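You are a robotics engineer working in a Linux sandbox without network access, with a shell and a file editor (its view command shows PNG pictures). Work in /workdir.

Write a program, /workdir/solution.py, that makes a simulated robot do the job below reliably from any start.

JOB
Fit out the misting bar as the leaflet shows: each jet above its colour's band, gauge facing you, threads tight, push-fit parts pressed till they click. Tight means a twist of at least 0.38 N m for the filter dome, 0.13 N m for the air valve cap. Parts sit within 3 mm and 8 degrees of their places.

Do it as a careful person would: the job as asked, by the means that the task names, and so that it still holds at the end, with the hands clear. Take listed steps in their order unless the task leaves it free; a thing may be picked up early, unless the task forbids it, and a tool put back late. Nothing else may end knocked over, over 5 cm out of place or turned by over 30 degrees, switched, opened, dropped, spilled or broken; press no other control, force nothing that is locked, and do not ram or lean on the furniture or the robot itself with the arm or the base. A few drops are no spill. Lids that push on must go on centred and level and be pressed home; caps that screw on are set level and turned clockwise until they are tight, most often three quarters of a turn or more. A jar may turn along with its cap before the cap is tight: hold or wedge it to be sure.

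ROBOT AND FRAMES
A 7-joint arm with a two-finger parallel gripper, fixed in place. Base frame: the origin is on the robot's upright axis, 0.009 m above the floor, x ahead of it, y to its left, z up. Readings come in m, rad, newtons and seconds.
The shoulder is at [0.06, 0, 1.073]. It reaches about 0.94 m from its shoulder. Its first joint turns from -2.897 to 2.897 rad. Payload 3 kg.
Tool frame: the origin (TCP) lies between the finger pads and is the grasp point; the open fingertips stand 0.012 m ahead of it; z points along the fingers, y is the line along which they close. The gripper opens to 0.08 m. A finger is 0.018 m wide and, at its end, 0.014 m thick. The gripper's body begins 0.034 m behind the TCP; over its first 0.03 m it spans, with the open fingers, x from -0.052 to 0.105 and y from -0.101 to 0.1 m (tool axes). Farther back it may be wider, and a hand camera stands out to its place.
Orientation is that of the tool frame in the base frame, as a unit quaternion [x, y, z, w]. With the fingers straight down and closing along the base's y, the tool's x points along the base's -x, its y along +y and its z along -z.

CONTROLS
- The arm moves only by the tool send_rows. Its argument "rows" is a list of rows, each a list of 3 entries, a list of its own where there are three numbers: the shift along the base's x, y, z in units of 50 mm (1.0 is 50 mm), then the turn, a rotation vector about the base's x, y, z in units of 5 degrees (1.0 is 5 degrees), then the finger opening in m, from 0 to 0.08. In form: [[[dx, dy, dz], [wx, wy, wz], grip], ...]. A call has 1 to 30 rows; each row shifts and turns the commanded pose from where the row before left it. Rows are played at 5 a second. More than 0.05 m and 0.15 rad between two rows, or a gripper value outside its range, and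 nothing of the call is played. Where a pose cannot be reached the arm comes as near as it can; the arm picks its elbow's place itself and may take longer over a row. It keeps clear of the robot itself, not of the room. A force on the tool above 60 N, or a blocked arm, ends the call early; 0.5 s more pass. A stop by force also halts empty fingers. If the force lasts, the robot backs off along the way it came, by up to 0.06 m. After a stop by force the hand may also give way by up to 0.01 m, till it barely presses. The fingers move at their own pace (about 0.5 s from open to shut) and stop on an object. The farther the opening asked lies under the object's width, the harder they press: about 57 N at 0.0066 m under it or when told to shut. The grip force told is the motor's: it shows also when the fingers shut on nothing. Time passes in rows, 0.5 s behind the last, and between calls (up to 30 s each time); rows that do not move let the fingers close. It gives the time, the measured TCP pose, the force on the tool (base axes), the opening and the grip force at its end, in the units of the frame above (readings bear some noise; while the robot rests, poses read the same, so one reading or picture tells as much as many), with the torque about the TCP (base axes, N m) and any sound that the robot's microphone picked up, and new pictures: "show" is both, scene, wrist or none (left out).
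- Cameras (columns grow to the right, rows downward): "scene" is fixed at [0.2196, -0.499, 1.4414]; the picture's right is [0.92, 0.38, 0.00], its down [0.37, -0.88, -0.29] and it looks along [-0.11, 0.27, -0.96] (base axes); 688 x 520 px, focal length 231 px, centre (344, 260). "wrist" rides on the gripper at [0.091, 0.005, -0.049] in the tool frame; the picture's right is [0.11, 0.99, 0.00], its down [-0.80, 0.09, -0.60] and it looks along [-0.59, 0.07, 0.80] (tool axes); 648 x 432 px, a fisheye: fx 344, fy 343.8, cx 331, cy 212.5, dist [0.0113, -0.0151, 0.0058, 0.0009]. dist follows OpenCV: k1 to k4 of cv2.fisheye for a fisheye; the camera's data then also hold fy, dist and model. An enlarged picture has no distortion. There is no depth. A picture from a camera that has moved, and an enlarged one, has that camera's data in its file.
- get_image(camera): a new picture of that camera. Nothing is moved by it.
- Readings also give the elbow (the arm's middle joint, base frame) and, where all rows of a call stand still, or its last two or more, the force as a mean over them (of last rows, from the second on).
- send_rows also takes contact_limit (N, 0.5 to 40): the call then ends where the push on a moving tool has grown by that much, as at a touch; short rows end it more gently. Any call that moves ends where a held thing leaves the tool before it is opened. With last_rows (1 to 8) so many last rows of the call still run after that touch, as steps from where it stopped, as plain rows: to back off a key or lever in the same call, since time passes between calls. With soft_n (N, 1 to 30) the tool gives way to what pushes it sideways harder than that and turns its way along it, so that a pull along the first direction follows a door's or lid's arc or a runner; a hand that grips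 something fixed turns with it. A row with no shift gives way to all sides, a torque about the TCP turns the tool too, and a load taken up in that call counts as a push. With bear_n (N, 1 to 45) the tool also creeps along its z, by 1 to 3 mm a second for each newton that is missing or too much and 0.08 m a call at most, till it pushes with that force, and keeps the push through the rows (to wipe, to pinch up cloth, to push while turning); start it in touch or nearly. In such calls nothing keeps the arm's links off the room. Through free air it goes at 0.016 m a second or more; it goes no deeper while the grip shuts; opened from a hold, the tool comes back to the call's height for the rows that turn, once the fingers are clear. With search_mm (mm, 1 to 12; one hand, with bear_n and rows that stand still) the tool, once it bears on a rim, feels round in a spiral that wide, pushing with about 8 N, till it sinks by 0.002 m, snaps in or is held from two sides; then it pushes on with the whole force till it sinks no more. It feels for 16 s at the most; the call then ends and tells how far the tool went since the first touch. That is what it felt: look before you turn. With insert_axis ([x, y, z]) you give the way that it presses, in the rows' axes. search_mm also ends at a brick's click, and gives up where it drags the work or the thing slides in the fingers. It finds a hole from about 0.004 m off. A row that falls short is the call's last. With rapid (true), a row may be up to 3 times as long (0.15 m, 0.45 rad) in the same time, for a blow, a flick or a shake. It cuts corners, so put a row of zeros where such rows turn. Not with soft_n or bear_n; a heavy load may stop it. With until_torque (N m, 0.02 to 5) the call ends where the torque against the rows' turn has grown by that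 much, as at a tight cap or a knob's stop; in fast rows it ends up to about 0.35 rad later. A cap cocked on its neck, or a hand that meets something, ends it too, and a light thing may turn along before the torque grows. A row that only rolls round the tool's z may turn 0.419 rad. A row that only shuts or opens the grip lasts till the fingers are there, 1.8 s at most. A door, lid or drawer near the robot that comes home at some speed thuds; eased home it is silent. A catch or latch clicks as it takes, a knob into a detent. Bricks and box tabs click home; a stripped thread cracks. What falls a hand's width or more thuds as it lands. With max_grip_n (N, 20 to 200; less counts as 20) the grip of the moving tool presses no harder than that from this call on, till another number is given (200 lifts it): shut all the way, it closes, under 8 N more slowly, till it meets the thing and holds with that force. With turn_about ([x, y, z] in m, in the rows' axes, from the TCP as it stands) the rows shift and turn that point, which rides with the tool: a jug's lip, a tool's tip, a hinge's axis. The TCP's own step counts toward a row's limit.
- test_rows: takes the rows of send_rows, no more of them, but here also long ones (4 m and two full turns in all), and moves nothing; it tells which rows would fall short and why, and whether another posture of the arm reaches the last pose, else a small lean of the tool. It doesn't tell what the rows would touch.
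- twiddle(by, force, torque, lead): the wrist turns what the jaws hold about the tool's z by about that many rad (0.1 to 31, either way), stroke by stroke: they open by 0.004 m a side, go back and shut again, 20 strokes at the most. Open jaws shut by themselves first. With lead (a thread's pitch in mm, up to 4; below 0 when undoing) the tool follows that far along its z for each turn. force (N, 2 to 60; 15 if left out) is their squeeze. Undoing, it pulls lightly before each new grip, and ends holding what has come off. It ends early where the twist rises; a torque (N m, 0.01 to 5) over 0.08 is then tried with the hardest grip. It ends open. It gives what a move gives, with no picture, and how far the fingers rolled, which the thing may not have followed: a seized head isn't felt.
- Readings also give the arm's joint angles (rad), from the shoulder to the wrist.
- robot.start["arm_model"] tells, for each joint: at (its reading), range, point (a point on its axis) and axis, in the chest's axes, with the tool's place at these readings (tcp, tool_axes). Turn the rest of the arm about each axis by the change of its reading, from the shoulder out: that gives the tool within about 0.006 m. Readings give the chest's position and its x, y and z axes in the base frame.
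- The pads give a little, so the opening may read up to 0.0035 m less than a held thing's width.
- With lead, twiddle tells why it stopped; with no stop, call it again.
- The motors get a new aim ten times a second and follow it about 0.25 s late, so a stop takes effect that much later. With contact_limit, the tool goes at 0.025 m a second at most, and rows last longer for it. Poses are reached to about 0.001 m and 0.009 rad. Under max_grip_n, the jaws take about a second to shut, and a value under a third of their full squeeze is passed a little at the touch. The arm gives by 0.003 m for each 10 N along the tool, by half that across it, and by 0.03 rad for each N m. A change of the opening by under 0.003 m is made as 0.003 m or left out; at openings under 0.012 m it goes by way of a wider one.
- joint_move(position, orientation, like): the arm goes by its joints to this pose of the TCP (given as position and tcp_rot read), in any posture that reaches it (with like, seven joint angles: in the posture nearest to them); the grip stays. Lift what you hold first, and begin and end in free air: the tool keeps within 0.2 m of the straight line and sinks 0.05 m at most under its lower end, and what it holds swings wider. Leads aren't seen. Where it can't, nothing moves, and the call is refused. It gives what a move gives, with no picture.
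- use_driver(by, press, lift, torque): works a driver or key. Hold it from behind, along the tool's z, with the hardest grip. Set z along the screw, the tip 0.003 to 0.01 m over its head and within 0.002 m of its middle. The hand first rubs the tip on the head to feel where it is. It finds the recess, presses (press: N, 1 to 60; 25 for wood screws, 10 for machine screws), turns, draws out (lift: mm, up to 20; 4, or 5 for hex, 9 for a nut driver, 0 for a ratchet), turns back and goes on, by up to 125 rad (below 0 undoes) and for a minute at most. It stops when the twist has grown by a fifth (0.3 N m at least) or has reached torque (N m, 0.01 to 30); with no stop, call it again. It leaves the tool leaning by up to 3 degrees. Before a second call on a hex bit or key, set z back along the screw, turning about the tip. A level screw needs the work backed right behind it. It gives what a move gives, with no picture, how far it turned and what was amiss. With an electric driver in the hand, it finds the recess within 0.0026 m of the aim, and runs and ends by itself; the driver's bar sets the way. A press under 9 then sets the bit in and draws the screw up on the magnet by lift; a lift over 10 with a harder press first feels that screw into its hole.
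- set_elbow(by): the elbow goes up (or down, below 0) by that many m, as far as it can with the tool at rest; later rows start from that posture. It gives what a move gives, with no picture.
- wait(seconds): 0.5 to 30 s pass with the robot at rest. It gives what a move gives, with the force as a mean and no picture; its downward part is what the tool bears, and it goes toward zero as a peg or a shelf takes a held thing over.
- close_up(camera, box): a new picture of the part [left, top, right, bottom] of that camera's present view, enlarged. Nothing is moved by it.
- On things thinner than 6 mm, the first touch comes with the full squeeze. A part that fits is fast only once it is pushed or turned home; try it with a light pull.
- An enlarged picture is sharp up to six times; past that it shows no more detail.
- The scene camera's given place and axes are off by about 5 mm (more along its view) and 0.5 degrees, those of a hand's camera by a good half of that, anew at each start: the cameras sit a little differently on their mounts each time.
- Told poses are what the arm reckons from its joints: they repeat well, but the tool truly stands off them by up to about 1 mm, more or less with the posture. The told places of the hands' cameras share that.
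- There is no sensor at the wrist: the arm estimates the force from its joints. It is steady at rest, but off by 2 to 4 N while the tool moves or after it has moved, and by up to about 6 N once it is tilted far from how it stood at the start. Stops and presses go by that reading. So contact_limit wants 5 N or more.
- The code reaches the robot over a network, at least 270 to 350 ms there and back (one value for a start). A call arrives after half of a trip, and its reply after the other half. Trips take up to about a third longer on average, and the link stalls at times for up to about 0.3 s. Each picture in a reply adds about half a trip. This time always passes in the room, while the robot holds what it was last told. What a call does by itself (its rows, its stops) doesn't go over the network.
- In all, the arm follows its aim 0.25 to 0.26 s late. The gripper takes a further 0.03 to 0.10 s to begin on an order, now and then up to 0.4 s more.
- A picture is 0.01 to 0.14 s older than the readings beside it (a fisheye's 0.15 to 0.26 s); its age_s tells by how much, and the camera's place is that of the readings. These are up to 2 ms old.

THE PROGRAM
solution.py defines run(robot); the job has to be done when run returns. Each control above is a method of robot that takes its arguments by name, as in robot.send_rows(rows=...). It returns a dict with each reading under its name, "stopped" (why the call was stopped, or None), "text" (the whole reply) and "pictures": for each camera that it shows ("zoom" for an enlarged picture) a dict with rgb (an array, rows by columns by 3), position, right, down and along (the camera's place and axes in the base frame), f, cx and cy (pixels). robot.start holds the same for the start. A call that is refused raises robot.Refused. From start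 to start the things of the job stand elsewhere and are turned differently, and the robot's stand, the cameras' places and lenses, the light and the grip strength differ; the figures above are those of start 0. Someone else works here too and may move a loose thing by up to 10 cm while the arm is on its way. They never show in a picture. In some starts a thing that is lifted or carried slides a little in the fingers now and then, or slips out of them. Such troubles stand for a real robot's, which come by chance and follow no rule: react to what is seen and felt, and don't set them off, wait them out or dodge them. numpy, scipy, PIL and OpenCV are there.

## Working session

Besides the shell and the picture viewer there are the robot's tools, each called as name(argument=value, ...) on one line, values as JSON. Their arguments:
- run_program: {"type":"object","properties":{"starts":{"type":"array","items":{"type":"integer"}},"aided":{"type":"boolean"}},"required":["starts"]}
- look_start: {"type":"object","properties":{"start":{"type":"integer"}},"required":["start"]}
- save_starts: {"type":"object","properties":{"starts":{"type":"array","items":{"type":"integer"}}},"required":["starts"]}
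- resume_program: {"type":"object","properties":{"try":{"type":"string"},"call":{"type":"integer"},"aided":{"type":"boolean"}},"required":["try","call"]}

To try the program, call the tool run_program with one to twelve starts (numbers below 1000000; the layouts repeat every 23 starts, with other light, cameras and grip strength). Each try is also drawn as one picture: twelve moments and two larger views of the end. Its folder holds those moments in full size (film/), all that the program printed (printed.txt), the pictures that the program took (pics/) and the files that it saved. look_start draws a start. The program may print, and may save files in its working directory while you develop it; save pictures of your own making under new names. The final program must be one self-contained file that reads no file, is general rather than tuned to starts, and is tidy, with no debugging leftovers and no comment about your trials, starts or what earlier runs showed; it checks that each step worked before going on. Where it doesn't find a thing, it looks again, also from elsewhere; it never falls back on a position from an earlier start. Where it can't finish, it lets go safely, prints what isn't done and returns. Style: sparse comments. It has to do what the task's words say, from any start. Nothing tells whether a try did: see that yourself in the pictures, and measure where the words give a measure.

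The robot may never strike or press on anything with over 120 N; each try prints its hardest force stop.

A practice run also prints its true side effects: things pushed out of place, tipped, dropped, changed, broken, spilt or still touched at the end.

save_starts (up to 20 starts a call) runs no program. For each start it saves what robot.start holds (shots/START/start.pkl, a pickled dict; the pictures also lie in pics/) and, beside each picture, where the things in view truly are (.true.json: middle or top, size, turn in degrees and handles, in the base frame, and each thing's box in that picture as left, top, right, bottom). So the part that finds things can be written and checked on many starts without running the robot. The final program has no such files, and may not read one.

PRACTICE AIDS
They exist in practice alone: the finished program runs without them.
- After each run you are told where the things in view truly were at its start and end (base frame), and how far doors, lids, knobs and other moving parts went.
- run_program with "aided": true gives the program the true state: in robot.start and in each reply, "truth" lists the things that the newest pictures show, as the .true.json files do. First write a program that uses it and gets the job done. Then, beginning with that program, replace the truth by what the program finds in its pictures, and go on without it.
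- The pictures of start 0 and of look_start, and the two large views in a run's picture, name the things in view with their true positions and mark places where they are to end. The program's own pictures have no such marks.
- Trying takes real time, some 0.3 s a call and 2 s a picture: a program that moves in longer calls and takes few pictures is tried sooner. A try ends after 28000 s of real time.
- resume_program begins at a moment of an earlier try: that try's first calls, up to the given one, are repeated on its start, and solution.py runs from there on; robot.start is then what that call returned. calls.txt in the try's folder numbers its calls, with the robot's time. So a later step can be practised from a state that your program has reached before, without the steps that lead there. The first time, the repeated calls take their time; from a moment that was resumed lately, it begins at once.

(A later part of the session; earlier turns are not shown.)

```bash
cd /workdir && cat src/h_plan.py
```

```text
# ---------------------------------------------------------------- planning

SNUG, ROOMY, WIDE = 2, 6, 14
MOST_LEAN = np.radians(54)
FULL_REACH = 0.94
FINGER_PLAY = {SNUG: 3.5 * MM, ROOMY: 8 * MM, WIDE: 8 * MM}
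NUDGES = [turn(v) for v in np.random.default_rng(0).uniform(-1, 1, (20, 3)) * (0.07, 0.07, 0.13)]


@lru_cache(maxsize=256)
def hand_points(opening, first_box=0):
    """Points on the hand (opening in mm), with a margin round all but the fingers."""
    points = []
    for i, (low, high) in list(enumerate(hand_boxes(opening * MM)))[first_box:]:
        margin, step = (0, 3.5 * MM) if i < 6 else (3 * MM, 8 * MM) if i < 12 else (3 * MM, 14 * MM)
        low, high = low - margin, high + margin
        grid = np.stack(np.meshgrid(*[np.linspace(a, b, int((b - a) / step) + 2) for a, b in zip(low, high)]), -1)
        points.append(grid[(np.isclose(grid, low) | np.isclose(grid, high)).any(-1)])
    return np.concatenate(points)


class Relief:
    """The heights of things over the bench, in cells of a millimetre, widened by each of the margins."""
    CORNER, SIZE = np.array([-0.65, -0.5, 0]), (1000, 1400)
    BALL = unit(np.random.default_rng(0).normal(size=(400, 3)))

    def __init__(self, bench, solids):
        self.frame = bench.bar * Pose(self.CORNER)
        heights = np.zeros(self.SIZE, np.float32)
        for frame, (low, high) in bench.slabs():
            corners = [low, [high[0], low[1], 0], high, [low[0], high[1], 0]]
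            cv2.fillConvexPoly(heights, np.int32(self.cells(frame(corners))[::-1]).T.copy(), high[2])
        points = np.concatenate([pose(shape.skin) for shape, pose in solids] + [bench.leaflet_face(2 * MM)])
        np.maximum.at(heights, self.cells(points), np.float32(points[:, 2] - bench.level))
        self.maps = {0: heights}
        for margin in range(1, WIDE + 1):
            heights = cv2.dilate(heights, cv2.getStructuringElement((cv2.MORPH_CROSS, cv2.MORPH_RECT)[margin % 2], (3, 3)))
            if margin in (SNUG, ROOMY, WIDE):
                self.maps[margin] = heights

    def cells(self, points):
        x, y, _ = np.round(self.frame.local(points) / MM).astype(int).T
        return np.clip(y, 0, self.SIZE[0] - 1), np.clip(x, 0, self.SIZE[1] - 1)

    def lift(self, points, margin):
        """How far the points must rise to be clear; below 0, the room left under them."""
        return float((self.maps[margin][self.cells(points)] + self.frame.p[2] - points[:, 2]).max())

    def hand_lift(self, tool, opening, margin, tips=True):
        return self.lift(tool(hand_points(round(opening / MM), 0 if tips else 2)), margin)

    def arm_lift(self, pivots, axes):
        wrist, elbow = pivots[5], pivots[3]
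        middles = [wrist + side * axes[5] + share * (elbow - wrist) for side in (-0.005, 0.04, 0.08) for share in (0, 0.25, 0.5)]
        return self.lift(np.concatenate([middle + 0.056 * self.BALL for middle in middles]), ROOMY)


Grasp = namedtuple("Grasp", "cost tool opening width square")


class Planner:
    """Chooses how to take a part and how to set it down, among the given solids."""

    def __init__(self, arm, bench, solids):
        self.arm, self.bench, self.relief = arm, bench, Relief(bench, solids)

    def reaches(self, tool):
        q = self.arm.solve(tool)
        return q is not None and self.relief.arm_lift(*self.arm.forward(q)[1:]) < 0

    def strain(self, tool):
        """Prefers the fingers upright or leaning outward, with the camera on the arm's side."""
        roll, tilt = self.arm.split(tool)
        return 0.12 * abs(roll) + 0.6 * abs(tilt[0]) + max(tilt[1], -0.3 * tilt[1])

    def approaches(self, part, pose):
        """Hand rotations for a grasp: cost, rotation, and whether the fingers close square to the part's axis."""
        axis, pitches = pose.axis, np.radians([0, -8, 8, -16, 16, -24, 24, -31, 31, -35, -40, -45, 45])
        if abs(axis[2]) > 0.7:
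            lean = swing(UP * np.sign(axis[2]), axis)
            count = 4 if part.kind == "gauge" else 24
            first = azimuth(pose.R[:, 0] if part.kind == "gauge" else self.bench.bar.R[:, 0])
            ways = [(abs(pitch), lean @ hand_down(first + k * 2 * np.pi / count, pitch), True)
                    for k in range(count) for pitch in pitches]
            return ways + [(-0.5, R, False) for cost, R, _ in ways if part.kind == "ring" and cost == 0]
        ways = []
        for k, pitch, roll in product(range(24), pitches, (0, -0.15, 0.15, -0.33, 0.33, -0.5, 0.5)):
            yaw, square = k * np.pi / 12, k % 12 == 0
            R = hand_down(azimuth(axis) + yaw, pitch)
            if square and (roll == 0 or part.kind != "gauge"):
                ways.append((2.5 * abs(roll), turn(axis * roll) @ R, True))
            elif abs(roll) < 0.2 and part.kind not in ("dome", "cartridge", "riser"):
                cost = 0.5 + abs(np.sin(2 * yaw)) + (part.kind != "jet") * abs(np.sin(yaw)) + 4 * abs(roll)
                ways.append((cost, turn(heading(azimuth(axis) + yaw) * roll) @ R, False))
        return ways

    def grasp(self, part, pose, cost, R, square, margins):
        """The grasp with the hand turned like R, shifted a little if that makes room for it, or None."""
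        handling, mm = HANDLING[part.kind], self.bench.mm
        by_faces = part.kind == "gauge" and abs(R[:, 1] @ pose.R[:, 1]) > 0.7
        by_wall = part.kind == "ring" and not square
        grip = pose(UP * (handling.grip + 8 * by_faces) * mm)
        if self.relief.hand_lift(Pose(grip, R), 2 * part.shape.radius, margins[-1]) > 0.03:
            return None
        stretches = (6.5 * MM, 0) if norm(grip - self.arm.shoulder) > FULL_REACH - 0.02 else (0,)
        shifts = [EY * RING_WALL * mm, -EY * RING_WALL * mm] if by_wall else [0 * EX, 5.5 * MM * EX, -5.5 * MM * EX]
        for margin, stretch, shift in product(margins, stretches, shifts):
            tool = Pose(grip - heading(self.arm.bearing(grip)) * stretch - R @ (shift + UP * PAD_NOTCH[2]), R)
            x, y, z = tool.local(pose(part.shape.points)).T
            y = y[(np.abs(x) < 0.011) & (z < 0.011) & (np.abs(y) < (0.012 if by_wall else 1))]
            width = np.ptp(y)
            if not square:
                tool = tool.shifted(R[:, 1] * (y.min() + width / 2))
            opening = min(width + 2 * FINGER_PLAY[margin], 0.08)
            lift = max(self.relief.hand_lift(tool, w, margin) for w in (opening, width + 0.01 * (part.kind == "ring")))
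            lift = max(lift + (-0.8 if by_wall else 1.2) * MM, 0)
            tool = tool.shifted(UP * lift)
            x, _, z = tool.local(grip) - UP * PAD_NOTCH[2]
            points = tool.local(pose(part.shape.points))
            in_palm = any(((points > low - 2 * MM) & (points < high + 2 * MM)).all(1).any() for low, high in hand_boxes(0)[6:11])
            if abs(x) < 6 * MM and z < (9 if by_wall else handling.leeway) * MM and not in_palm:
                failures = sum(norm(old.p - tool.p) < 0.01 and norm(old.R - R) < 0.3 for old in part.shunned)
                cost += 30 * lift + 100 * abs(shift[0]) + 300 * max(z - 5.5 * MM, 0) * (not square and not by_wall)
                return Grasp(cost + (margin == SNUG) + failures, tool, opening, width, square)
        return None

    def grasps(self, part, pose, margins=(ROOMY, SNUG), toll=lambda R, square: 0):
        """The grasps that the arm can make, the best first; toll adds to their cost."""
        middle = pose(part.shape.middle)
        ways = [(cost + toll(R, square), R, square) for cost, R, square in self.approaches(part, pose)]
        if part.cornered and pose is part.pose:
            ways += [(cost + 0.5, nudge @ R, square) for cost, R, square in ways for nudge in NUDGES]
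        queue = [(cost + self.strain(Pose(middle, R)), i, R, square) for i, (cost, R, square) in enumerate(ways) if cost < np.inf]
        heapify(queue)
        while queue:
            cost, i, *way = heappop(queue)
            if len(way) == 1:
                if self.reaches(way[0].tool):
                    yield way[0]
            elif grasp := self.grasp(part, pose, cost, *way, margins):
                heappush(queue, (grasp.cost, i, grasp))

    def ease(self, part):
        return next((grasp.cost for grasp in self.grasps(part, part.pose)), np.inf)

    def seating(self, slot, hold, width):
        """The best turn of the held part on its seat, as its pose there, or None."""
        def cost(yaw, margin):
            off_face = 0.3 * abs(yaw) + 5 * (yaw != 0)
            return self.strain(seats[yaw] * hold.inv()) + 0.5 * (margin == SNUG) + off_face * (slot.kind == "gauge")

        seats = {yaw: Pose(slot.seat.p, turn(UP * yaw) @ slot.seat.R) for yaw in np.arange(-12, 12) * np.pi / 12}
        drop = {"float": slot.depth / 2, "ring": slot.depth}.get(slot.kind, 0)
        for yaw, margin in sorted(product(seats, (ROOMY, SNUG)), key=lambda way: cost(*way)):
            tool = seats[yaw] * hold.inv()
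            hover = tool.shifted(UP * 0.05 + heading(self.arm.bearing(tool.p)) * 0.004)
            if (self.relief.hand_lift(tool, min(width + 0.012, 0.08), margin, tips=False) < drop
                    and self.reaches(tool) and self.reaches(hover)):
                return seats[yaw]
        return None

    def direct(self, part, pose, slot, margins=(ROOMY, SNUG)):
        """A grasp with which the part can go straight onto its seat, or None."""
        def toll(R, square):
            lean = angle(-R[:, 2], pose.axis) if square or part.kind == "ring" else np.inf
            return lean if lean < MOST_LEAN else np.inf

        def turn_left(grasp):
            seat = self.seating(slot, grasp.tool.inv() * pose, grasp.width)
            return round(angle(seat.R[:, 1], slot.seat.R[:, 1]), 1) if seat else np.inf

        grasps, failed = self.grasps(part, pose, margins, toll), []
        if part.kind == "gauge" and pose.axis[2] > 0.7:
            grasps = sorted(islice(grasps, 16), key=turn_left)
        for grasp in grasps:
            hold = grasp.tool.inv() * pose
            if all(angle(hold.axis, axis) > 0.05 for axis in failed):
                if self.seating(slot, hold, grasp.width):
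                    return grasp
                failed.append(hold.axis)
        return None

    def free_spots(self, part, near):
        """Bare places on the bench, the roomy and near ones first."""
        bench, relief = self.bench, self.relief
        room = cv2.distanceTransform(np.uint8(relief.maps[SNUG] < MM), cv2.DIST_L2, 5) * MM
        spots = bench.bar([[x, y, 0] for x in np.arange(-0.36, 0.48, 0.015) for y in np.arange(bench.front + 0.06, 0, 0.015)])
        room = room[relief.cells(spots)]
        cost = (np.linalg.norm(spots - near, axis=1) - 6 * np.minimum(room, part.shape.reach + 0.04)
                + 2 * np.maximum(np.abs(np.linalg.norm((spots - self.arm.shoulder)[:, :2], axis=1) - 0.6) - 0.08, 0))
        chosen = []
        for i in np.argsort(cost):
            if room[i] > part.shape.reach + 0.008 and all(norm(spots[i] - spot) > 0.04 for spot in chosen):
                chosen.append(spots[i])
        return chosen[:16]

    def rests(self, part, pose, tool, width):
        """Poses in which the part, held like that, can be set down on the bench."""
        hold, axis = tool.inv() * pose, pose.axis
        if part.kind == "ring" or (axis[2] > 0.7 and part.kind not in ("riser", "jet", "gauge")):
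            axes = [UP * np.sign(axis[2])]
        else:
            sides = [azimuth(axis)] if abs(axis[2]) <= 0.7 else [azimuth(tool.R[:, 0]) + half for half in (0, np.pi)]
            axes = [unit(heading(side) + UP * LYING_PITCH.get(part.kind, 0)) for side in sides]
        turns = [swing(axis, new) @ pose.R for new in axes]
        if abs(axes[0][2]) < 0.7 and part.kind != "gauge":  # a lying part may be rolled till the fingers are level
            turns = [min((R @ turn(UP * roll) for roll in np.arange(-10, 11) * 0.06),
                         key=lambda R: abs((R @ hold.R.T)[2, 1]) + 0.2 * (R @ hold.R.T)[2, 2]) for R in turns]
        turns = [turn(UP * k * np.pi / 6) @ R for R in turns for k in range(12)]
        turns = [R for R in turns if part.kind != "gauge" or abs(R[2, 1]) > 0.9]
        for spot in self.free_spots(part, pose.p):
            rests = [Pose(spot - (R @ part.shape.middle) * [1, 1, 0] - UP * (part.shape.points @ R[2]).min(), R) for R in turns]
            for rest in sorted(rests, key=lambda rest: self.strain(rest * hold.inv())):
                if self.relief.hand_lift(rest * hold.inv(), min(width + 0.012, 0.08), ROOMY) < 2 * MM:
                    yield rest

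    def way_out(self, part, hold):
        """Where to be rid of the held part: as it would rest if that can be done, else just as it hangs."""
        arm = self.arm
        pose = arm.tool * hold
        for rest in islice(self.rests(part, pose, arm.tool, arm.width), 60):
            if self.reaches(rest * hold.inv()):
                return rest
        points = np.concatenate([hand_points(round(max(arm.width, 0) / MM) + 10), hold(part.shape.points)])
        tools = [Pose(spot, hand_down(arm.bearing(spot))) for spot in self.free_spots(part, pose.p)]
        return min((tool.shifted(UP * self.relief.lift(tool(points), ROOMY)) for tool in tools), key=lambda tool: round(tool.p[2], 3)) * hold

    def detour(self, part, slot, later=None):
        """A grasp, and a pose to set the part down in from which it is easier to fit, or None."""
        later, flip = later or self, part.pose.axis[2] < -0.7
        grasps = self.grasps(part, part.pose, toll=lambda R, square: np.inf if flip and R[2, 2] < -0.8 else 0)
        for grasp, margin in ((grasp, margin) for grasp in islice(grasps, 5) for margin in (WIDE, SNUG)):
            hold = grasp.tool.inv() * part.pose
            for rest in islice(self.rests(part, part.pose, grasp.tool, grasp.width), 80):
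                askew = (rest.turned(turn(UP * yaw), rest(part.shape.middle)) for yaw in (-0.2, 0.2))
                if self.reaches(rest * hold.inv()) and (flip or all(later.direct(part, p, slot, (margin,)) for p in askew)):
                    return grasp, rest
        return None

    def drag(self, part):
        """For a part that can't be gripped: the shut fingertips' pose on top of it and a shift to more room, or None."""
        relief, pose = self.relief, part.pose
        points, middle = pose(part.shape.points), pose(part.shape.middle)
        if points[:, 2].max() > self.bench.level + 0.036:
            return None
        floor = self.bench.support(middle)
        room = cv2.distanceTransform(np.uint8(relief.maps[SNUG] < floor - self.bench.level + 4 * MM), cv2.DIST_L2, 5) * MM

        def snags(shift):
            return np.sum(relief.maps[0][relief.cells(points + shift)] + self.bench.level > points[:, 2] + 2 * MM)

        def gain(shift):
            before, after = np.minimum(room[relief.cells(np.array([middle, middle + shift]))], 0.045)
            rolling = norm(np.cross(shift, pose.axis)) * (abs(pose.axis[2]) < 0.7 and part.kind != "gauge")
            return after - before - 0.1 * norm(shift) - 2 * max(rolling - 0.01, 0)

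        shifts = [heading(k * np.pi / 12) * length for k in range(24) for length in (0.008, 0.013, 0.02, 0.03, 0.045)]
        top = np.array([*middle[:2], points[:, 2].max()])
        tools = []
        for k, (pitch, roll) in product(range(24), [(0, 0)] + [t for a in (0.15, -0.15, 0.3, -0.3) for t in ((a, 0), (0, a))]):
            R = hand_down(k * np.pi / 12, pitch) @ turn(EX * roll)
            tips = product([7 * np.sign(pitch)] if pitch else (0, 4, -4, 7, -7), [11 * np.sign(roll)] if roll else (0, 7, -7))
            tools += [Pose(top - R @ [x, y, 12] * MM, R) for x, y in tips]
        tools.sort(key=lambda tool: self.strain(tool) + 100 * norm((tool.p - top)[:2]) + 5 * norm(tool.axis[:2]))
        tools = list(islice((tool for tool in tools if relief.hand_lift(tool, 0, SNUG) < -2 * MM and self.reaches(tool)), 60))
        for shift in sorted(shifts, key=gain, reverse=True):
            if (gain(shift) > 2 * MM and self.bench.support(middle + shift + unit(shift) * 4 * MM) == floor
                    and max(snags(shift * u) for u in (0.25, 0.5, 0.75, 1)) <= snags(0) + 2):
                for tool in tools:
                    if all(relief.hand_lift(tool.shifted(shift * u), 0, SNUG) < -2 * MM for u in (0.3, 0.6, 1)):
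                        return tool, shift
        return None

    def next_move(self, part, slot):
        grasp = self.direct(part, part.pose, slot)
        return (grasp, None) if grasp else self.detour(part, slot)
```

```bash
cd /workdir && cat src/g_arm.py src/d_models.py
```

```text
# ---------------------------------------------------------------- the arm

FINGERS_DOWN = np.diag([-1.0, 1.0, -1.0])


class Setback(Exception):
    """A step did not work out; it may be tried again."""


def hand_down(yaw, pitch=0.0):
    """Fingers down with the camera looking along yaw; a positive pitch swings the fingers that way too."""
    return turn(UP * yaw) @ turn(-EY * pitch) @ FINGERS_DOWN


class Arm:
    def __init__(self, robot):
        self.robot = robot
        start, model = robot.start, robot.start["arm_model"]
        chest = Pose(start["chest position"], np.array(start["chest axes"]).T)
        self.rest = np.array(model["at"])
        self.limits = np.array(model["range"])
        self.pivots, self.axes = chest(model["point"]), unit(np.array(model["axis"]) @ chest.R.T)
        self.rest_tool = chest * Pose(model["tcp"], np.array(model["tool_axes"]).T)
        self.shoulder = self.pivots[0]
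        self.clicked, self.stuck, self.slipped_at = False, False, None
        self.note(start)
        self.aim, self.opening = self.tool, min(self.width, 0.08)
        self.mount = np.zeros(6)
        self.lens = robot.get_image(camera="wrist")["pictures"]["wrist"]
        self.eye = self.tool.inv() * View(self.lens).told

    def note(self, reply):
        self.tool = Pose(reply["position"], Rotation.from_quat(reply["tcp_rot"]).as_matrix())
        self.joints = np.array(reply["joint angles"])
        self.force = np.array(reply["ft_force"])
        self.width, self.squeeze = reply["gripper_width"], reply["grip_force"]
        self.clicked |= any(sound in str(reply.get("heard")) for sound in ("snap", "click"))
        return reply

    def bearing(self, point):
        return azimuth(point - self.shoulder)

    def split(self, pose):
        """A tool pose's roll from the arm's own direction, and its tilt as a rotation vector in the arm's axes."""
        R = turn(-UP * self.bearing(pose.p)) @ pose.R
        tilt = swing(-UP, R[:, 2])
        middle = -self.limits[6].mean()
        return wrap(azimuth(-(tilt.T @ R)[:, 0]) - middle) + middle, rotvec(tilt)

    def between(self, a, b):
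        """Poses from a to b, turning the way round that the wrist allows."""
        (roll_a, tilt_a), (roll_b, tilt_b) = self.split(a), self.split(b)
        sweep = abs(roll_b - roll_a) + norm(tilt_b - tilt_a) + abs(wrap(self.bearing(b.p) - self.bearing(a.p)))
        count = int(max(norm(b.p - a.p) / 0.03, sweep / 0.14)) + 1
        poses = []
        for u in np.arange(1, count + 1) / count:
            p = a.p + u * (b.p - a.p)
            poses.append(Pose(p, turn(UP * self.bearing(p)) @ turn(tilt_a + u * (tilt_b - tilt_a))
                              @ hand_down(roll_a + u * (roll_b - roll_a))))
        return poses

    def forward(self, q):
        link, pivots, axes = Pose(), [], []
        for pivot, axis, change in zip(self.pivots, self.axes, q - self.rest):
            pivots.append(link(pivot))
            axes.append(link.R @ axis)
            R = turn(axis * change)
            link = link * Pose(pivot - R @ pivot, R)
        return link * self.rest_tool, np.array(pivots), np.array(axes)

    def solve(self, pose):
        """Joint angles for a tool pose with the elbow up and some room to every limit, or None."""
        wrist, shoulder = self.rest_tool.local(self.pivots[5]), pose.local(self.shoulder)
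        links = np.linalg.norm(np.diff(self.pivots[[1, 3, 5]], axis=0), axis=1)
        if np.hypot(norm(shoulder[:2]) - norm(wrist[:2]), shoulder[2] - wrist[2]) > links.sum() - 3 * MM:
            return None
        q = np.array([self.bearing(pose.p), 0.6, 0, 1.7, 0, 0.85, -self.split(pose)[0]])
        low, high = self.limits[:, 0] + 0.1, self.limits[:, 1] - 0.1
        low[3], high[3] = 0.55, 2.8
        weight = np.array([1, 1, 0.35, 1, 0.7, 1, 1])
        for _ in range(30):
            q = np.clip(q, low, high)
            tool, pivots, axes = self.forward(q)
            error = np.concatenate([pose.p - tool.p, 0.3 * rotvec(pose.R @ tool.R.T)])
            if norm(error) < 0.5 * MM:
                return q
            J = np.vstack([np.cross(axes, tool.p - pivots).T, 0.3 * axes.T])
            free = weight
            for _ in range(2):
                step = free ** 2 * (J.T @ np.linalg.solve(J * free ** 2 @ J.T + 1e-5 * np.eye(6), error))
                free = np.where((q + step < low) & (q <= low) | (q + step > high) & (q >= high), 0, free)
            q = q + step * min(1, 0.5 / np.abs(step).max())
        return None

    def waypoints(self, poses, stride):
        points = [self.aim]
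        for pose in poses:
            last = points[-1]
            shift, swivel = pose.p - last.p, rotvec(pose.R @ last.R.T)
            count = int(max(norm(shift) / stride, norm(swivel) / 0.14) * 0.999) + 1
            points += [Pose(last.p + u * shift, turn(u * swivel) @ last.R) for u in np.arange(1, count + 1) / count]
        return points[1:]

    def move(self, *poses, stride=0.035, settle=1, **options):
        """Goes through the poses; returns why it was stopped on the way, or None."""
        ahead = self.waypoints(poses + poses[-1:] * settle, stride)
        while ahead:
            leg = ahead[:30]
            rows = [[((b.p - a.p) / 0.05).tolist(), (np.degrees(rotvec(b.R @ a.R.T)) / 5).tolist(), self.opening]
                    for a, b in zip([self.aim] + leg, leg)]
            stopped = self.note(self.robot.send_rows(rows=rows, **options))["stopped"]
            if ahead[30:] and norm(self.tool.p - leg[-1].p) > 0.02:
                stopped = stopped or "out of reach"
            self.aim = self.tool if stopped else leg[-1]
            if not stopped:
                ahead = ahead[30:]
            elif "left the tool" in stopped:  # the next look at the fingers tells whether it is really gone
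                self.slipped_at = self.tool.p
                reached = np.argmin([norm(pose.p - self.tool.p) + 0.1 * norm(pose.R - self.tool.R) for pose in leg])
                ahead = self.waypoints(ahead[reached + 1:], stride)
            else:
                return stopped
        return None

    def go(self, *poses, stride=0.035):
        """Moves through free air."""
        far = norm(poses[-1].p - self.tool.p) > 8 * MM
        stopped = self.move(*poses, stride=stride, settle=2)
        miss, twist = self.tool.p - self.aim.p, rotvec(self.tool.R @ self.aim.R.T)
        if far:
            share = 1.0 if norm(miss) > MM else 0.4
            self.aim = Pose(self.aim.p + share * miss, turn(twist * (1.0 if norm(twist) > 0.012 else 0.4)) @ self.aim.R)
        if stopped or norm(miss) > 0.015 or norm(twist) > 0.1:
            self.aim, self.stuck = self.tool, True
            raise Setback(f"the arm did not get through ({stopped or 'out of reach'})")

    def raise_elbow(self):
        """The elbow drifts sideways and down as the hand turns; this brings it back up."""
        _, pivots, _ = self.forward(self.joints)
        if abs((pivots[3] - self.shoulder) @ unit(np.cross(pivots[5] - self.shoulder, UP))) > 0.1:
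            self.note(self.robot.set_elbow(by=0.3))

    def unwind(self):
        """Brings the joints back to their usual posture for the tool's present pose."""
        joints, self.stuck = self.solve(self.tool), False
        if joints is not None and np.abs(joints - self.joints).max() > 0.8:
            self.note(self.robot.joint_move(position=self.tool.p.tolist(), like=joints.tolist(),
                                            orientation=Rotation.from_matrix(self.tool.R).as_quat().tolist()))
            self.aim = self.tool

    def grip(self, opening, force=200):
        self.opening = float(np.clip(opening, 0, 0.08))
        self.move(self.aim, max_grip_n=force)
        return self.width

    def mean_squeeze(self):
        return np.mean([self.note(self.robot.wait(seconds=0.5))["grip_force"] for _ in range(3)])

    def twiddle(self, **how):
        stopped = self.note(self.robot.twiddle(**how))["stopped"]
        self.aim, self.opening = self.tool, min(self.width, 0.08)
        return stopped

    def camera(self, tool=None):
        """The hand camera as it would stand with the tool at that pose."""
        view = View(self.lens, tool or self.tool, opening=self.width)
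        view.told = view.tool * self.eye
        view.remount(self.mount)
        return view

    def aimed_at(self, point, R, distance, ahead=0.0):
        """The tool pose that has the point in the middle of the picture, or that angle further from the fingers."""
        eye = self.camera(Pose(R=R)).cam
        return Pose(point - eye.p - distance * turn(R[:, 1] * ahead) @ eye.axis, R)

    def picture(self):
        return View(self.robot.get_image(camera="wrist")["pictures"]["wrist"], self.tool, self.mount, self.width)

    def close_up(self, point, radius):
        view = self.camera()
        half = np.clip(np.arctan(radius / norm(point - view.cam.p)) * view.f[0], 50, view.size[1] / 2)
        middle = np.clip(view.project(point), half, view.size - half)
        box = [int(round(x)) for x in (*(middle - half), *(middle + half))]
        return View(self.robot.close_up(camera="wrist", box=box)["pictures"]["zoom"], self.tool, self.mount, self.width)


# ---------------------------------------------------------------- the hand, the bar and the parts

SEEN_BOXES = 7
PAD_NOTCH = np.array([8.8, 0, 3.2]) * MM
BENCH_HEIGHT = 0.735
PORT_X, PORT_TOP = np.array([0, 65, 130, 195]), 56
FIXTURES = {"gauge port": (-65, 58), "head": (-135, 70), "valve": (260, 78)}
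PLATE = np.array([[-205, -44, 0], [314, 44, 8]])
CLAMPS = [np.array([[x - 5, -19, 0], [x + 5, 19, 18]]) for x in (-90, 32, 163, 226)]
RACK = np.array([[-115, -85, 0], [115, 25, 16]])
BOARD, BOARD_HOLE = np.array([[-40, -35, 0], [110, 35, 16]]), np.array([80, 0, 16])
GAUGE_CENTRE = UP * 44
RING_WALL = 24
ROUGHNESS = {"dome": 1.0 * MM, "cap": 0.7 * MM, "gauge": 0.6 * MM}
HOLDER_LEVEL = {"riser": 5, "ring": 25, "jet": 7}
SEARCH_ORDER = ("dome", "cap", "ring", "cartridge", "float", "gauge", "riser", "jet", "spreader")
COLOURS = ("blue", "orange", "green", "red")
ALONG_X = turn(EY * np.pi / 2)
ALONG_Y = turn(-EX * np.pi / 2)

# Heights in mm: where a part is gripped, how much higher will do, how deep it sits; the grip force in N.
Handling = namedtuple("Handling", "grip leeway depth force fixing")
HANDLING = {
    "float": Handling(34, 6.5, 26, 25, "loose"),
    "ring": Handling(0.5, 5.5, 11.4, 20, "loose"),
    "cartridge": Handling(52, 6.5, 10, 30, "loose"),
    "cap": Handling(12, 6.5, 10.2, 40, "thread"),
    "dome": Handling(40, 6.5, 8, 200, "thread"),
    "gauge": Handling(44, 6.5, 12, 200, "click"),
    "riser": Handling(71, 7, 11, 200, "click"),
    "jet": Handling(16.5, 7, 9, 200, "click"),
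    "spreader": Handling(16.9, 6.5, 8, 40, "click"),
}

PROFILES = {
    "port": [([(0, -11), (10.8, -11), (10.8, -3), (10, -3), (10, -1), (9, 0), (5, 0), (4.15, -0.9), (4.15, -10),
               (0, -10)], [3, 7])],
    "pipe": [([(0, -203), (8, -203), (8, -189), (14.5, -189)]
              + [(r, x + dx) for x in (-65, *PORT_X, 260) for r, dx in ((14, -18), (16, -18), (16, 18), (14, 18))]
              + [(14, 287), (17, 287), (17, 305), (0, 305)], [], Pose(UP * 28 * MM, ALONG_X))],
    "holder": [([(0, 0), (30, 0), (30, 16), (0, 16)], [])],
    "peg": [([(0, -9), (23.5, -9), (23.5, 0), (20.3, 0), (20.3, 5), (19, 6.5), (0, 6.5)], [])],
    "gauge port": [([(0, -12), (11, -12), (11, -1), (10, 0), (6.8, 0), (5.93, -0.9), (5.93, -11), (0, -11)], [5])],
    "head": [([(0, -62), (26.7, -62), (26.7, -11.9), (26.4, -11.6), (21.5, -11.6), (21.5, -0.9), (20.6, 0), (16.3, 0),
               (15.6, -0.7), (15.6, -10), (0, -10)], [2, 5, 8])],
    "valve": [([(0, -35), (15, -35), (15, -1), (14, 0), (12, 0), (10.9, -1), (10.9, -30), (0, -30)], [5])],
    "float": [([(0, 0), (8, 0), (10, 2), (10, 34), (8, 36), (0, 36)], [])],
    "ring": [([(22.4, 0), (26.4, 0), (26.4, 3.5), (22.4, 3.5)], [])],
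    "cartridge": [([(11.5, 0), (14, 0), (15, 1), (15, 5), (14.3, 5), (14.3, 28), (15, 28), (15, 32), (14.3, 32),
                    (14.3, 55), (15, 55), (15, 59), (14, 60), (11.5, 60)], [0, 4, 5, 8, 9, 13])],
    "cap": [([(15.5, 0), (19, 0), (19, 18.7), (15, 24.6), (2.9, 24.6), (2.9, 21.5), (13, 21.5), (15.5, 17)], [0, 4])],
    "dome": [([(22, 0), (26, 0), (26, 13.3), (24.3, 15.5), (23.4, 57), (18.5, 64.3), (0, 64.3), (0, 61), (17, 61),
               (22, 13)], [0])],
    "gauge": [([(0, 0), (4.8, 0), (5.75, 1), (5.75, 12), (8.7, 12), (8.7, 24), (0, 24)], []),
              ([(0, -11), (20.6, -11), (22, -9.6), (22, 9.6), (20.6, 11), (0, 11)], [1, 4], Pose(GAUGE_CENTRE * MM, ALONG_Y))],
    "riser": [([(0, 0), (3.2, 0), (4, 0.8), (4, 11), (7.5, 11), (7.5, 14), (6, 15), (6, 63), (8, 66), (8, 78), (7, 79),
                (4.9, 79), (4.1, 78.2), (4.1, 69), (0, 69)], [12])],
    "jet": [([(0, 0), (3.2, 0), (4, 0.8), (4, 9), (8.6, 9), (8.6, 21.2), (7.1, 23), (3, 23), (3, 30), (2.2, 31),
              (0, 31)], [])],
    "spreader": [([(3.1, 0), (6.7, 0), (7.4, 0.7), (7.4, 10.3), (5.1, 12.3), (10.5, 16.2), (10.5, 17.8), (0, 17.8),
                   (0, 9), (3.1, 9)], [0, 3, 6])],
}


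@lru_cache
def make_shapes(scale):
    return {name: Shape(*[Lathe(*spec, scale=scale) for spec in specs]) for name, specs in PROFILES.items()}


def hand_boxes(opening):
    """The hand as boxes (low corner, high corner) in tool axes; the fingertips come first."""
    w = opening / 2 / MM
    boxes = []
    for x, y0, y1, z0, z1 in ((9, 0, 13.5, -5, 12), (9.5, 5, 20, -15, -5), (10.5, 8, 26, -34, -15)):
        boxes += [((-x, w + y0, z0), (x, w + y1, z1)), ((-x, -w - y1, z0), (x, -w - y0, z1))]
    boxes += [((-19, -101, -55), (19, 101, -35)), ((-26, -104, -104), (26, 104, -55)),
              ((-53, -16, -81), (0, 16, -42)), ((66, -20, -84), (96, 20, -44)), ((96, -20, -84), (108, 20, -55)),
              ((25, -10, -100), (70, 10, -62)), ((-46, -46, -260), (46, 46, -88)),
              ((-56, -56, -160), (0, 0, -105)), ((-68, -68, -160), (-10, -10, -108)),
              ((-82, -82, -160), (-28, -28, -110)), ((-62, -62, -270), (62, 62, -160))]
    return np.array(boxes) * MM
```

```bash
cd /workdir && cat src/e_bar.py && cat dev/dbg.py && cat dev/build.py && cat dev/t8.py
```

```text
def plan_view(view, frame, low, high, cell):
    """The picture as laid flat on the x-y plane of frame, and where it covers that plane."""
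    x, y = np.meshgrid(np.arange(low[0], high[0], cell), np.arange(low[1], high[1], cell))
    points = frame(np.stack([x, y, 0 * x], -1))
    uv = view.project(points)
    seen = view.inside(uv, 1) & (unit(points - view.cam.p) @ view.cam.axis > 0.45)
    seen[seen] = ~behind_hand(view, points[seen])
    coarse = cell > 2.5 * (view.cam.p[2] - frame.p[2]) / view.f[0]
    return sample(view.smooth(1.5 if coarse else 0.8), uv), seen


def spot_bar(view):
    """The best match for the bar (a pale pipe with two black fittings on a grey plate): score and pose."""
    cell, low, high = 4 * MM, np.array([-0.9, 0.25]), (0.9, 1.0)
    best = (0.0, None)
    for yaw in np.radians(np.arange(0, 360, 2.5)):
        frame = Pose(UP * (BENCH_HEIGHT + 0.03), turn(UP * yaw))
        if not plan_view(view, frame, (-0.4, 0.45), (0.4, 0.9), 0.05)[1].any():
            continue
        rgb, seen = plan_view(view, frame, low, high, cell)
        light = np.log(rgb.mean(2) + 10)
        warm = np.log((rgb[..., 0] + 10) / (rgb[..., 2] + 10))
        for scale in (0.94, 1.0, 1.06):
            def mean(image, x, y, length, width):
                dx, dy, w, h = np.round(np.array([x - 60, y, length / 2, width / 2]) * scale * MM / cell).astype(int)
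                return np.roll(cv2.blur(image, (2 * w + 1, 2 * h + 1)), (-dy, -dx), (0, 1))

            pipe = np.minimum.reduce([mean(light, x, 0, 105, 14) for x in (-45, 67, 180)])
            side = (mean(light, 67, -28, 330, 10) + mean(light, 67, 28, 330, 10)) / 2
            head, valve = mean(light, -135, 0, 36, 36), mean(light, 260, 0, 18, 24)
            wood = mean(warm, 67, -85, 330, 40) - mean(warm, 67, 0, 330, 50)
            score = (np.clip(pipe - side + 0.1, 0, 0.6) * np.clip(pipe - head, 0, 1.5) * np.clip(pipe - valve, 0, 1.5)
                     * np.clip(side - head, 0, 0.4) * np.clip(wood, 0, 0.25) * 10
                     * mean(seen.astype(np.float32), 60, 0, 420, 60) ** 4)
            _, top, _, spot = cv2.minMaxLoc(score)
            if top > best[0]:
                x, y = low + np.array(spot) * cell
                best = (top, Pose(frame([x - 60 * MM * scale, y, -0.03]), frame.R))
    return best


def sight_ports(view, bar, scale, radius):
    """The ports that the view shows near their expected places: (view, place on the bar, pixel, distance)."""
    shapes, found = make_shapes(1.0), []
    for name, x, top in [("port", x, PORT_TOP) for x in PORT_X] + [("gauge port", *FIXTURES["gauge port"])]:
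        shape, place = shapes[name], np.array([x, 0, top]) * MM
        pose = Pose(view.cam.p + (bar(place * scale) - view.cam.p) / scale)
        if not view.inside(view.project(pose.p), 10 * MM / view.pixel(pose.p)):
            continue
        middle = pose(shape.middle)
        pose = pose.shifted(view.at_height(Hunt(view, shape, middle, radius).best(pose)[1], middle[2]) - middle)
        pose = pose.shifted(align(lambda d: [(view, shape, pose.shifted(d))], [0.015] * 3, FINE))
        match = Match(view, shape, pose, MM)
        if match.share > 0.8 and match.support().mean() > 0.55:
            found.append((view, place, view.project(pose.p), norm(pose.p - view.cam.p)))
    return found


def sight_notch(view):
    """The dark notch between the shut pads, as a sighting without a place on the bar."""
    point = view.tool(PAD_NOTCH)
    near = np.zeros(view.rgb.shape[:2], np.uint8)
    cv2.circle(near, [int(x) for x in view.project(point)], int(5 * MM / view.pixel(point)), 1, -1)
    darkest, _, spot, _ = cv2.minMaxLoc(view.smooth(3.0).mean(2) / (view.smooth(9.0).mean(2) + 2), near)
    return [(view, None, np.array(spot), 0.1)] if darkest < 0.7 else []


def solve_bar(sightings, rough):
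    """The bar's pose and size and the camera's mounting error that agree with the sightings, and their misses."""
    def bar_at(x):
        return Pose(rough.p + x[:3], turn(UP * x[3]) @ rough.R)

    def misses(x):
        rows = []
        for view, place, uv, distance in sightings:
            view.remount(x[5:])
            point = view.tool(PAD_NOTCH) if place is None else bar_at(x)(place * (1 + x[4]))
            depth = 0 if place is None else norm(point - view.cam.p) - distance * (1 + x[4])
            rows.append(np.append((view.project(point) - uv) * view.pixel(point), 0.1 * depth) / (distance / 0.2) ** 2)
        return np.array(rows)

    prior = np.array([0.03, 0.03, 0.012, 0.1, 0.05] + [0.004] * 3 + [0.006] * 3)
    x, weight = np.zeros(11), np.ones((len(sightings), 1))
    for slack in (8 * MM, 3 * MM, 1.5 * MM, MM, MM):
        x = least_squares(lambda x: np.append(misses(x) * weight / (0.2 * MM), x / prior), x, x_scale=prior).x
        weight = 1 / (1 + (misses(x) ** 2).sum(1, keepdims=True) / slack ** 2)
    return bar_at(x), 1 + x[4], x[5:], np.linalg.norm(misses(x), axis=1)




# ---- dev layer
import pickle, time, traceback
np.set_printoptions(precision=2,suppress=True,linewidth=200)
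LOG=open('log.txt','w'); NP=[0]; J=[None]; VIEW=[None]
def L(*a): print(*a,file=LOG,flush=True)
def dumpv(v):
    d=dict(v.__dict__); d['cache']={}
    for k in('told','cam','tool'): d[k]=None if d[k] is None else (d[k].p,d[k].R)
    d['rgb']=None
    return d
def loc(p): return (J[0].bench.bar.local(p)*1e3).round(1) if J[0] and J[0].bench else p
def pos(po): return None if po is None else '%s tilt %.1f az %.0f'%(loc(po.p),np.degrees(angle(po.axis,UP)),np.degrees(azimuth(po.axis@J[0].bench.bar.R)))
def draw(view,items,name):
    im=np.clip(255*(view.rgb/255.)**0.7,0,255).astype(np.uint8).copy()
    for sh,po in items:
        if po is None: continue
        m=Match(view,sh,po,0.001)
        if m.count:
            for (u,v),s in zip(m.uv,m.support()): cv2.circle(im,(int(u*16),int(v*16)),24,(0,255,0) if s>.5 else (255,0,255),-1,cv2.LINE_AA,4)
    cv2.imwrite('d%03d_%s.jpg'%(NP[0],name.replace(' ','_')),im[...,::-1])
KNOWN='time|position|tcp_rot|ft_force|mean force|torque|gripper_width|grip_force|joint angles|elbow|chest position|chest axes|fingers rolled|strokes|stopped|text|pictures|heard'.split('|')
class Spy:
    def __init__(s,r): s.r=r; s.start=r.start; s.Refused=r.Refused
    def __getattr__(s,n):
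        def f(**k):
            r=getattr(s.r,n)(**k); NP[0]+=1
            if 'position' in r and n not in('close_up','get_image'):
                R=J[0].bench.bar.R if J[0] and J[0].bench else np.eye(3)
                L('  #%d'%NP[0],n[:4],len(k.get('rows',())),{a:b for a,b in k.items() if a!='rows'} or '','t%.0f'%r['time'],loc(r['position']),'F',(np.array(r['ft_force'])@R).round(0),'w%.1f g%.1f'%(r['gripper_width']*1e3,r['grip_force']),('TOUCH' if 'as was asked' in (r['stopped'] or '') else (r['stopped'] or '').split(';')[0]),r.get('heard',''),r.get('fingers rolled',''))
                X={a:b for a,b in r.items() if a not in KNOWN and a[:8] not in('joints a','stopped ')}
                if X or n=='set_elbow': L('   extra',X,'q',np.array(r['joint angles']))
            return r
        return f
def wrapm(cls,name,post=None,pre=None):
    old=getattr(cls,name)
    def new(s,*a,**k):
        c=pre(s,*a,**k) if pre else None
        try: r=old(s,*a,**k)
        except Setback as e:
            if not getattr(e,'told',0): L('SETBACK',name,e); e.told=1
            if post and name in('sight','check_hold'): post(s,c,None,*a,**k)
            raise
        if post: post(s,c,r,*a,**k)
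        return r
    setattr(cls,name,new)
def keepview(s,c,r,*a): VIEW[0]=r; pickle.dump(dumpv(r),open('v%03d.pkl'%NP[0],'wb'))
wrapm(Arm,'close_up',keepview)
def p_sight(s,c,r,part,slot=None,view=None):
    pose=slot.seat if slot else c
    sc,po=s.bench.score; L(' %s#%d'%('seat' if slot else 'sight',NP[0]),part.name,'%.2f'%sc,pos(po),'moved',None if po is None else loc(po.p)-loc(pose.p)); draw(VIEW[0],[(part.shape,po)],'see_'+part.name)
wrapm(Job,'sight',p_sight,lambda s,part,*a,**k:part.pose)
def p_dial(s,c,r,*a): L(' dial',np.array(s.__dict__.pop('marks',())))
wrapm(Bench,'find_dial',p_dial)
def p_hold(s,c,r):
    part,c,n=c
    if n==NP[0]: return
    g=UP*HANDLING[part.kind].grip*MM; po=s.arm.tool*s.hold
    L(' hold#%d'%NP[0],part.name,'%.2f'%s.bench.likeness(VIEW[0],part,po,())[0],'d',(s.hold(g)-c(g))*1e3,'rot',np.degrees(rotvec(s.hold.R@c.R.T)),'grip',s.hold(g)*1e3); draw(VIEW[0],[(part.shape,po)],'hold_'+part.name)
wrapm(Job,'check_hold',p_hold,lambda s:(s.held,s.hold,NP[0]))
def p_mouth(s,c,r,slot):
    L(' mouth#%d'%NP[0],r@s.bench.bar.R*1e3,'q',s.arm.joints); draw(VIEW[0],[(slot.host[0],slot.host[1].shifted(r))],'mouth_'+slot.name)
wrapm(Job,'sight_mouth',p_mouth)
wrapm(Job,'lower',lambda s,c,r,low,h:L(' lowered#%d: calls %d tool-lowest'%(NP[0],NP[0]-c),loc(s.arm.tool.p)-loc(low.p),'allowed %.1f'%((h-low.p[2])*1e3),'lean %.0f'%np.degrees(angle(low.axis,-UP))),lambda s,*a:NP[0])
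P2=lambda p:p and (p.p,p.R)
def save(s,part,slot):
    B=s.bench; Lf=B.leaflet
    L('== #%d'%NP[0],'slot',s.slots.index(slot),part.name,pos(part.pose))
    pickle.dump(dict(bar=P2(B.bar),sc=B.mm/MM,mount=s.arm.mount,white=B.white,bands=B.bands,parts=[(P2(p.pose),p.fitted,p.hue) for p in B.parts],rack=P2(B.rack),board=P2(B.board),peg=P2(B.sites.get('peg')),leaf=Lf and (P2(Lf[0]),Lf[1]),wood=B.wood,front=B.front,slot=s.slots.index(slot)),open('s%03d.pkl'%NP[0],'wb'))
wrapm(Job,'advance',None,save)
def p_fill(s,c,r,slot):
    L('FILLED' if r else 'FAILED',slot.name)
    if not r: print('FAILED',slot.name)
wrapm(Job,'fill',p_fill)
wrapm(Job,'__init__',None,lambda s,r:J.__setitem__(0,s))
def restore(d):
    P=lambda p:p and Pose(*p)
    ca,rb=Bench.__dict__['colour_at'],Bench.read_bands; Bench.colour_at=staticmethod(lambda s:d['white']); Bench.read_bands=lambda s,v:d['bands']
    B=Bench(P(d['bar']),d['sc'],[]); Bench.colour_at,Bench.read_bands=ca,rb
    for p,(q,f,h) in zip(B.parts,d['parts']): p.pose,p.fitted,p.hue=P(q),f,h
    B.rack,B.board,B.wood,B.front=P(d['rack']),P(d['board']),d['wood'],d['front']; B.leaflet=d['leaf'] and (P(d['leaf'][0]),d['leaf'][1])
    if d['peg']: B.sites['peg']=P(d['peg'])
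    return B
_run=run; STATE=None; ONLY=None; FAULTS=0; RNG=[None]
_go=Arm.go
def go(s,*poses,stride=0.035):
    part=J[0].held
    if FAULTS and part and len(poses)>4 and not hasattr(part,'dropped'):
        RNG[0]=RNG[0] or np.random.default_rng(int(abs(s.rest).sum()*1e6+J[0].bench.white.sum()*100))
        if RNG[0].random()<FAULTS:
            part.dropped=1; W=s.waypoints(poses,stride); i=RNG[0].integers(min(3,len(W)-4),len(W)-3); keep=s.opening
            rows=[]; W=[s.aim]+W[:i+4]
            for k,(a,b) in enumerate(zip(W,W[1:])): rows.append([((b.p-a.p)/.05).tolist(),(np.degrees(rotvec(b.R@a.R.T))/5).tolist(),keep if k<i else min(s.width+.008,.08)])
            if rows[:-20]:
                for k in range(0,len(rows)-20,30): s.robot.send_rows(rows=rows[:-20][k:k+30])
            r=s.note(s.robot.send_rows(rows=rows[-20:])); s.aim=s.tool; s.move(s.aim); s.slipped_at=W[min(i+2,len(W)-1)].p
            L('DROPPED #%d'%NP[0],part.name,loc(s.slipped_at)); j=int(np.argmin([norm(p.p-s.tool.p) for p in poses])); poses=poses[j:]
    return _go(s,*poses,stride=stride)
Arm.go=go
def run(robot):
    robot=Spy(robot)
    try:
        if STATE is None and ONLY is None: return _run(robot)
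        job=Job(robot)
        if FAULTS: globals()['print']=lambda *a,**k: __import__('builtins').print(*a,**k) if k or str(a[0])[:6] in('FAILED','Traceb') or len(str(a[0]))>200 else None
        if STATE is None: job.find_bar(); job.survey(); first=0
        else:
            d=pickle.loads(STATE); job.bench=restore(d); job.arm.mount=d['mount']; job.slots=job.bench.slots(); first=d['slot']
        for i in ONLY or range(first,18): job.fill(job.slots[i])
    except Exception: traceback.print_exc(file=LOG); LOG.flush(); print(traceback.format_exc()[-600:])
import sys,glob
# build.py [state.pkl|-] [slots...]
s=''.join(open(f).read() for f in sorted(glob.glob('/workdir/src/*.py')))+open('/workdir/dev/dbg.py').read()
a=sys.argv[1:]
if a and a[0]!='-': s+='STATE=%r\n'%open(a[0],'rb').read()
if a[1:]: s+='ONLY=%r\n'%[int(x) for x in a[1:]]
import os
if os.environ.get('FAULTS'): s+='FAULTS=%s; ONLY=ONLY or (None if STATE else list(range(18)))\n'%os.environ['FAULTS']
open('/workdir/solution.py','w').write(s); compile(s,'s','exec')
from lib import *
def one(s):
    st=pickle.load(open(f'/workdir/shots/{s}/start.pkl','rb')); A=Arm(FakeRobot(st)); p,R,sc,m=pickle.load(open('cal.pkl','rb'))[s%23]
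    out='%d L%d arm%4.0f bar%4.0f'%(s,s%23,np.degrees(A.bearing(A.tool.p)),np.degrees(A.bearing(p)))
    for c in('wrist','scene'):
        sco,b=spot_bar(View(st['pictures'][c],A.tool if c=='wrist' else None))
        out+=' %s%.2f%s'%(c[0],sco,'+' if b and norm((b.p-p)[:2])<.07 else '-')
    return out
if __name__=='__main__':
    from multiprocessing import Pool
    cv2.setNumThreads(0)
    r=Pool(2).map(one,[0,16,108]+list(range(200,239)))
    for i in range(0,len(r),3): print(' | '.join(r[i:i+3]))
```

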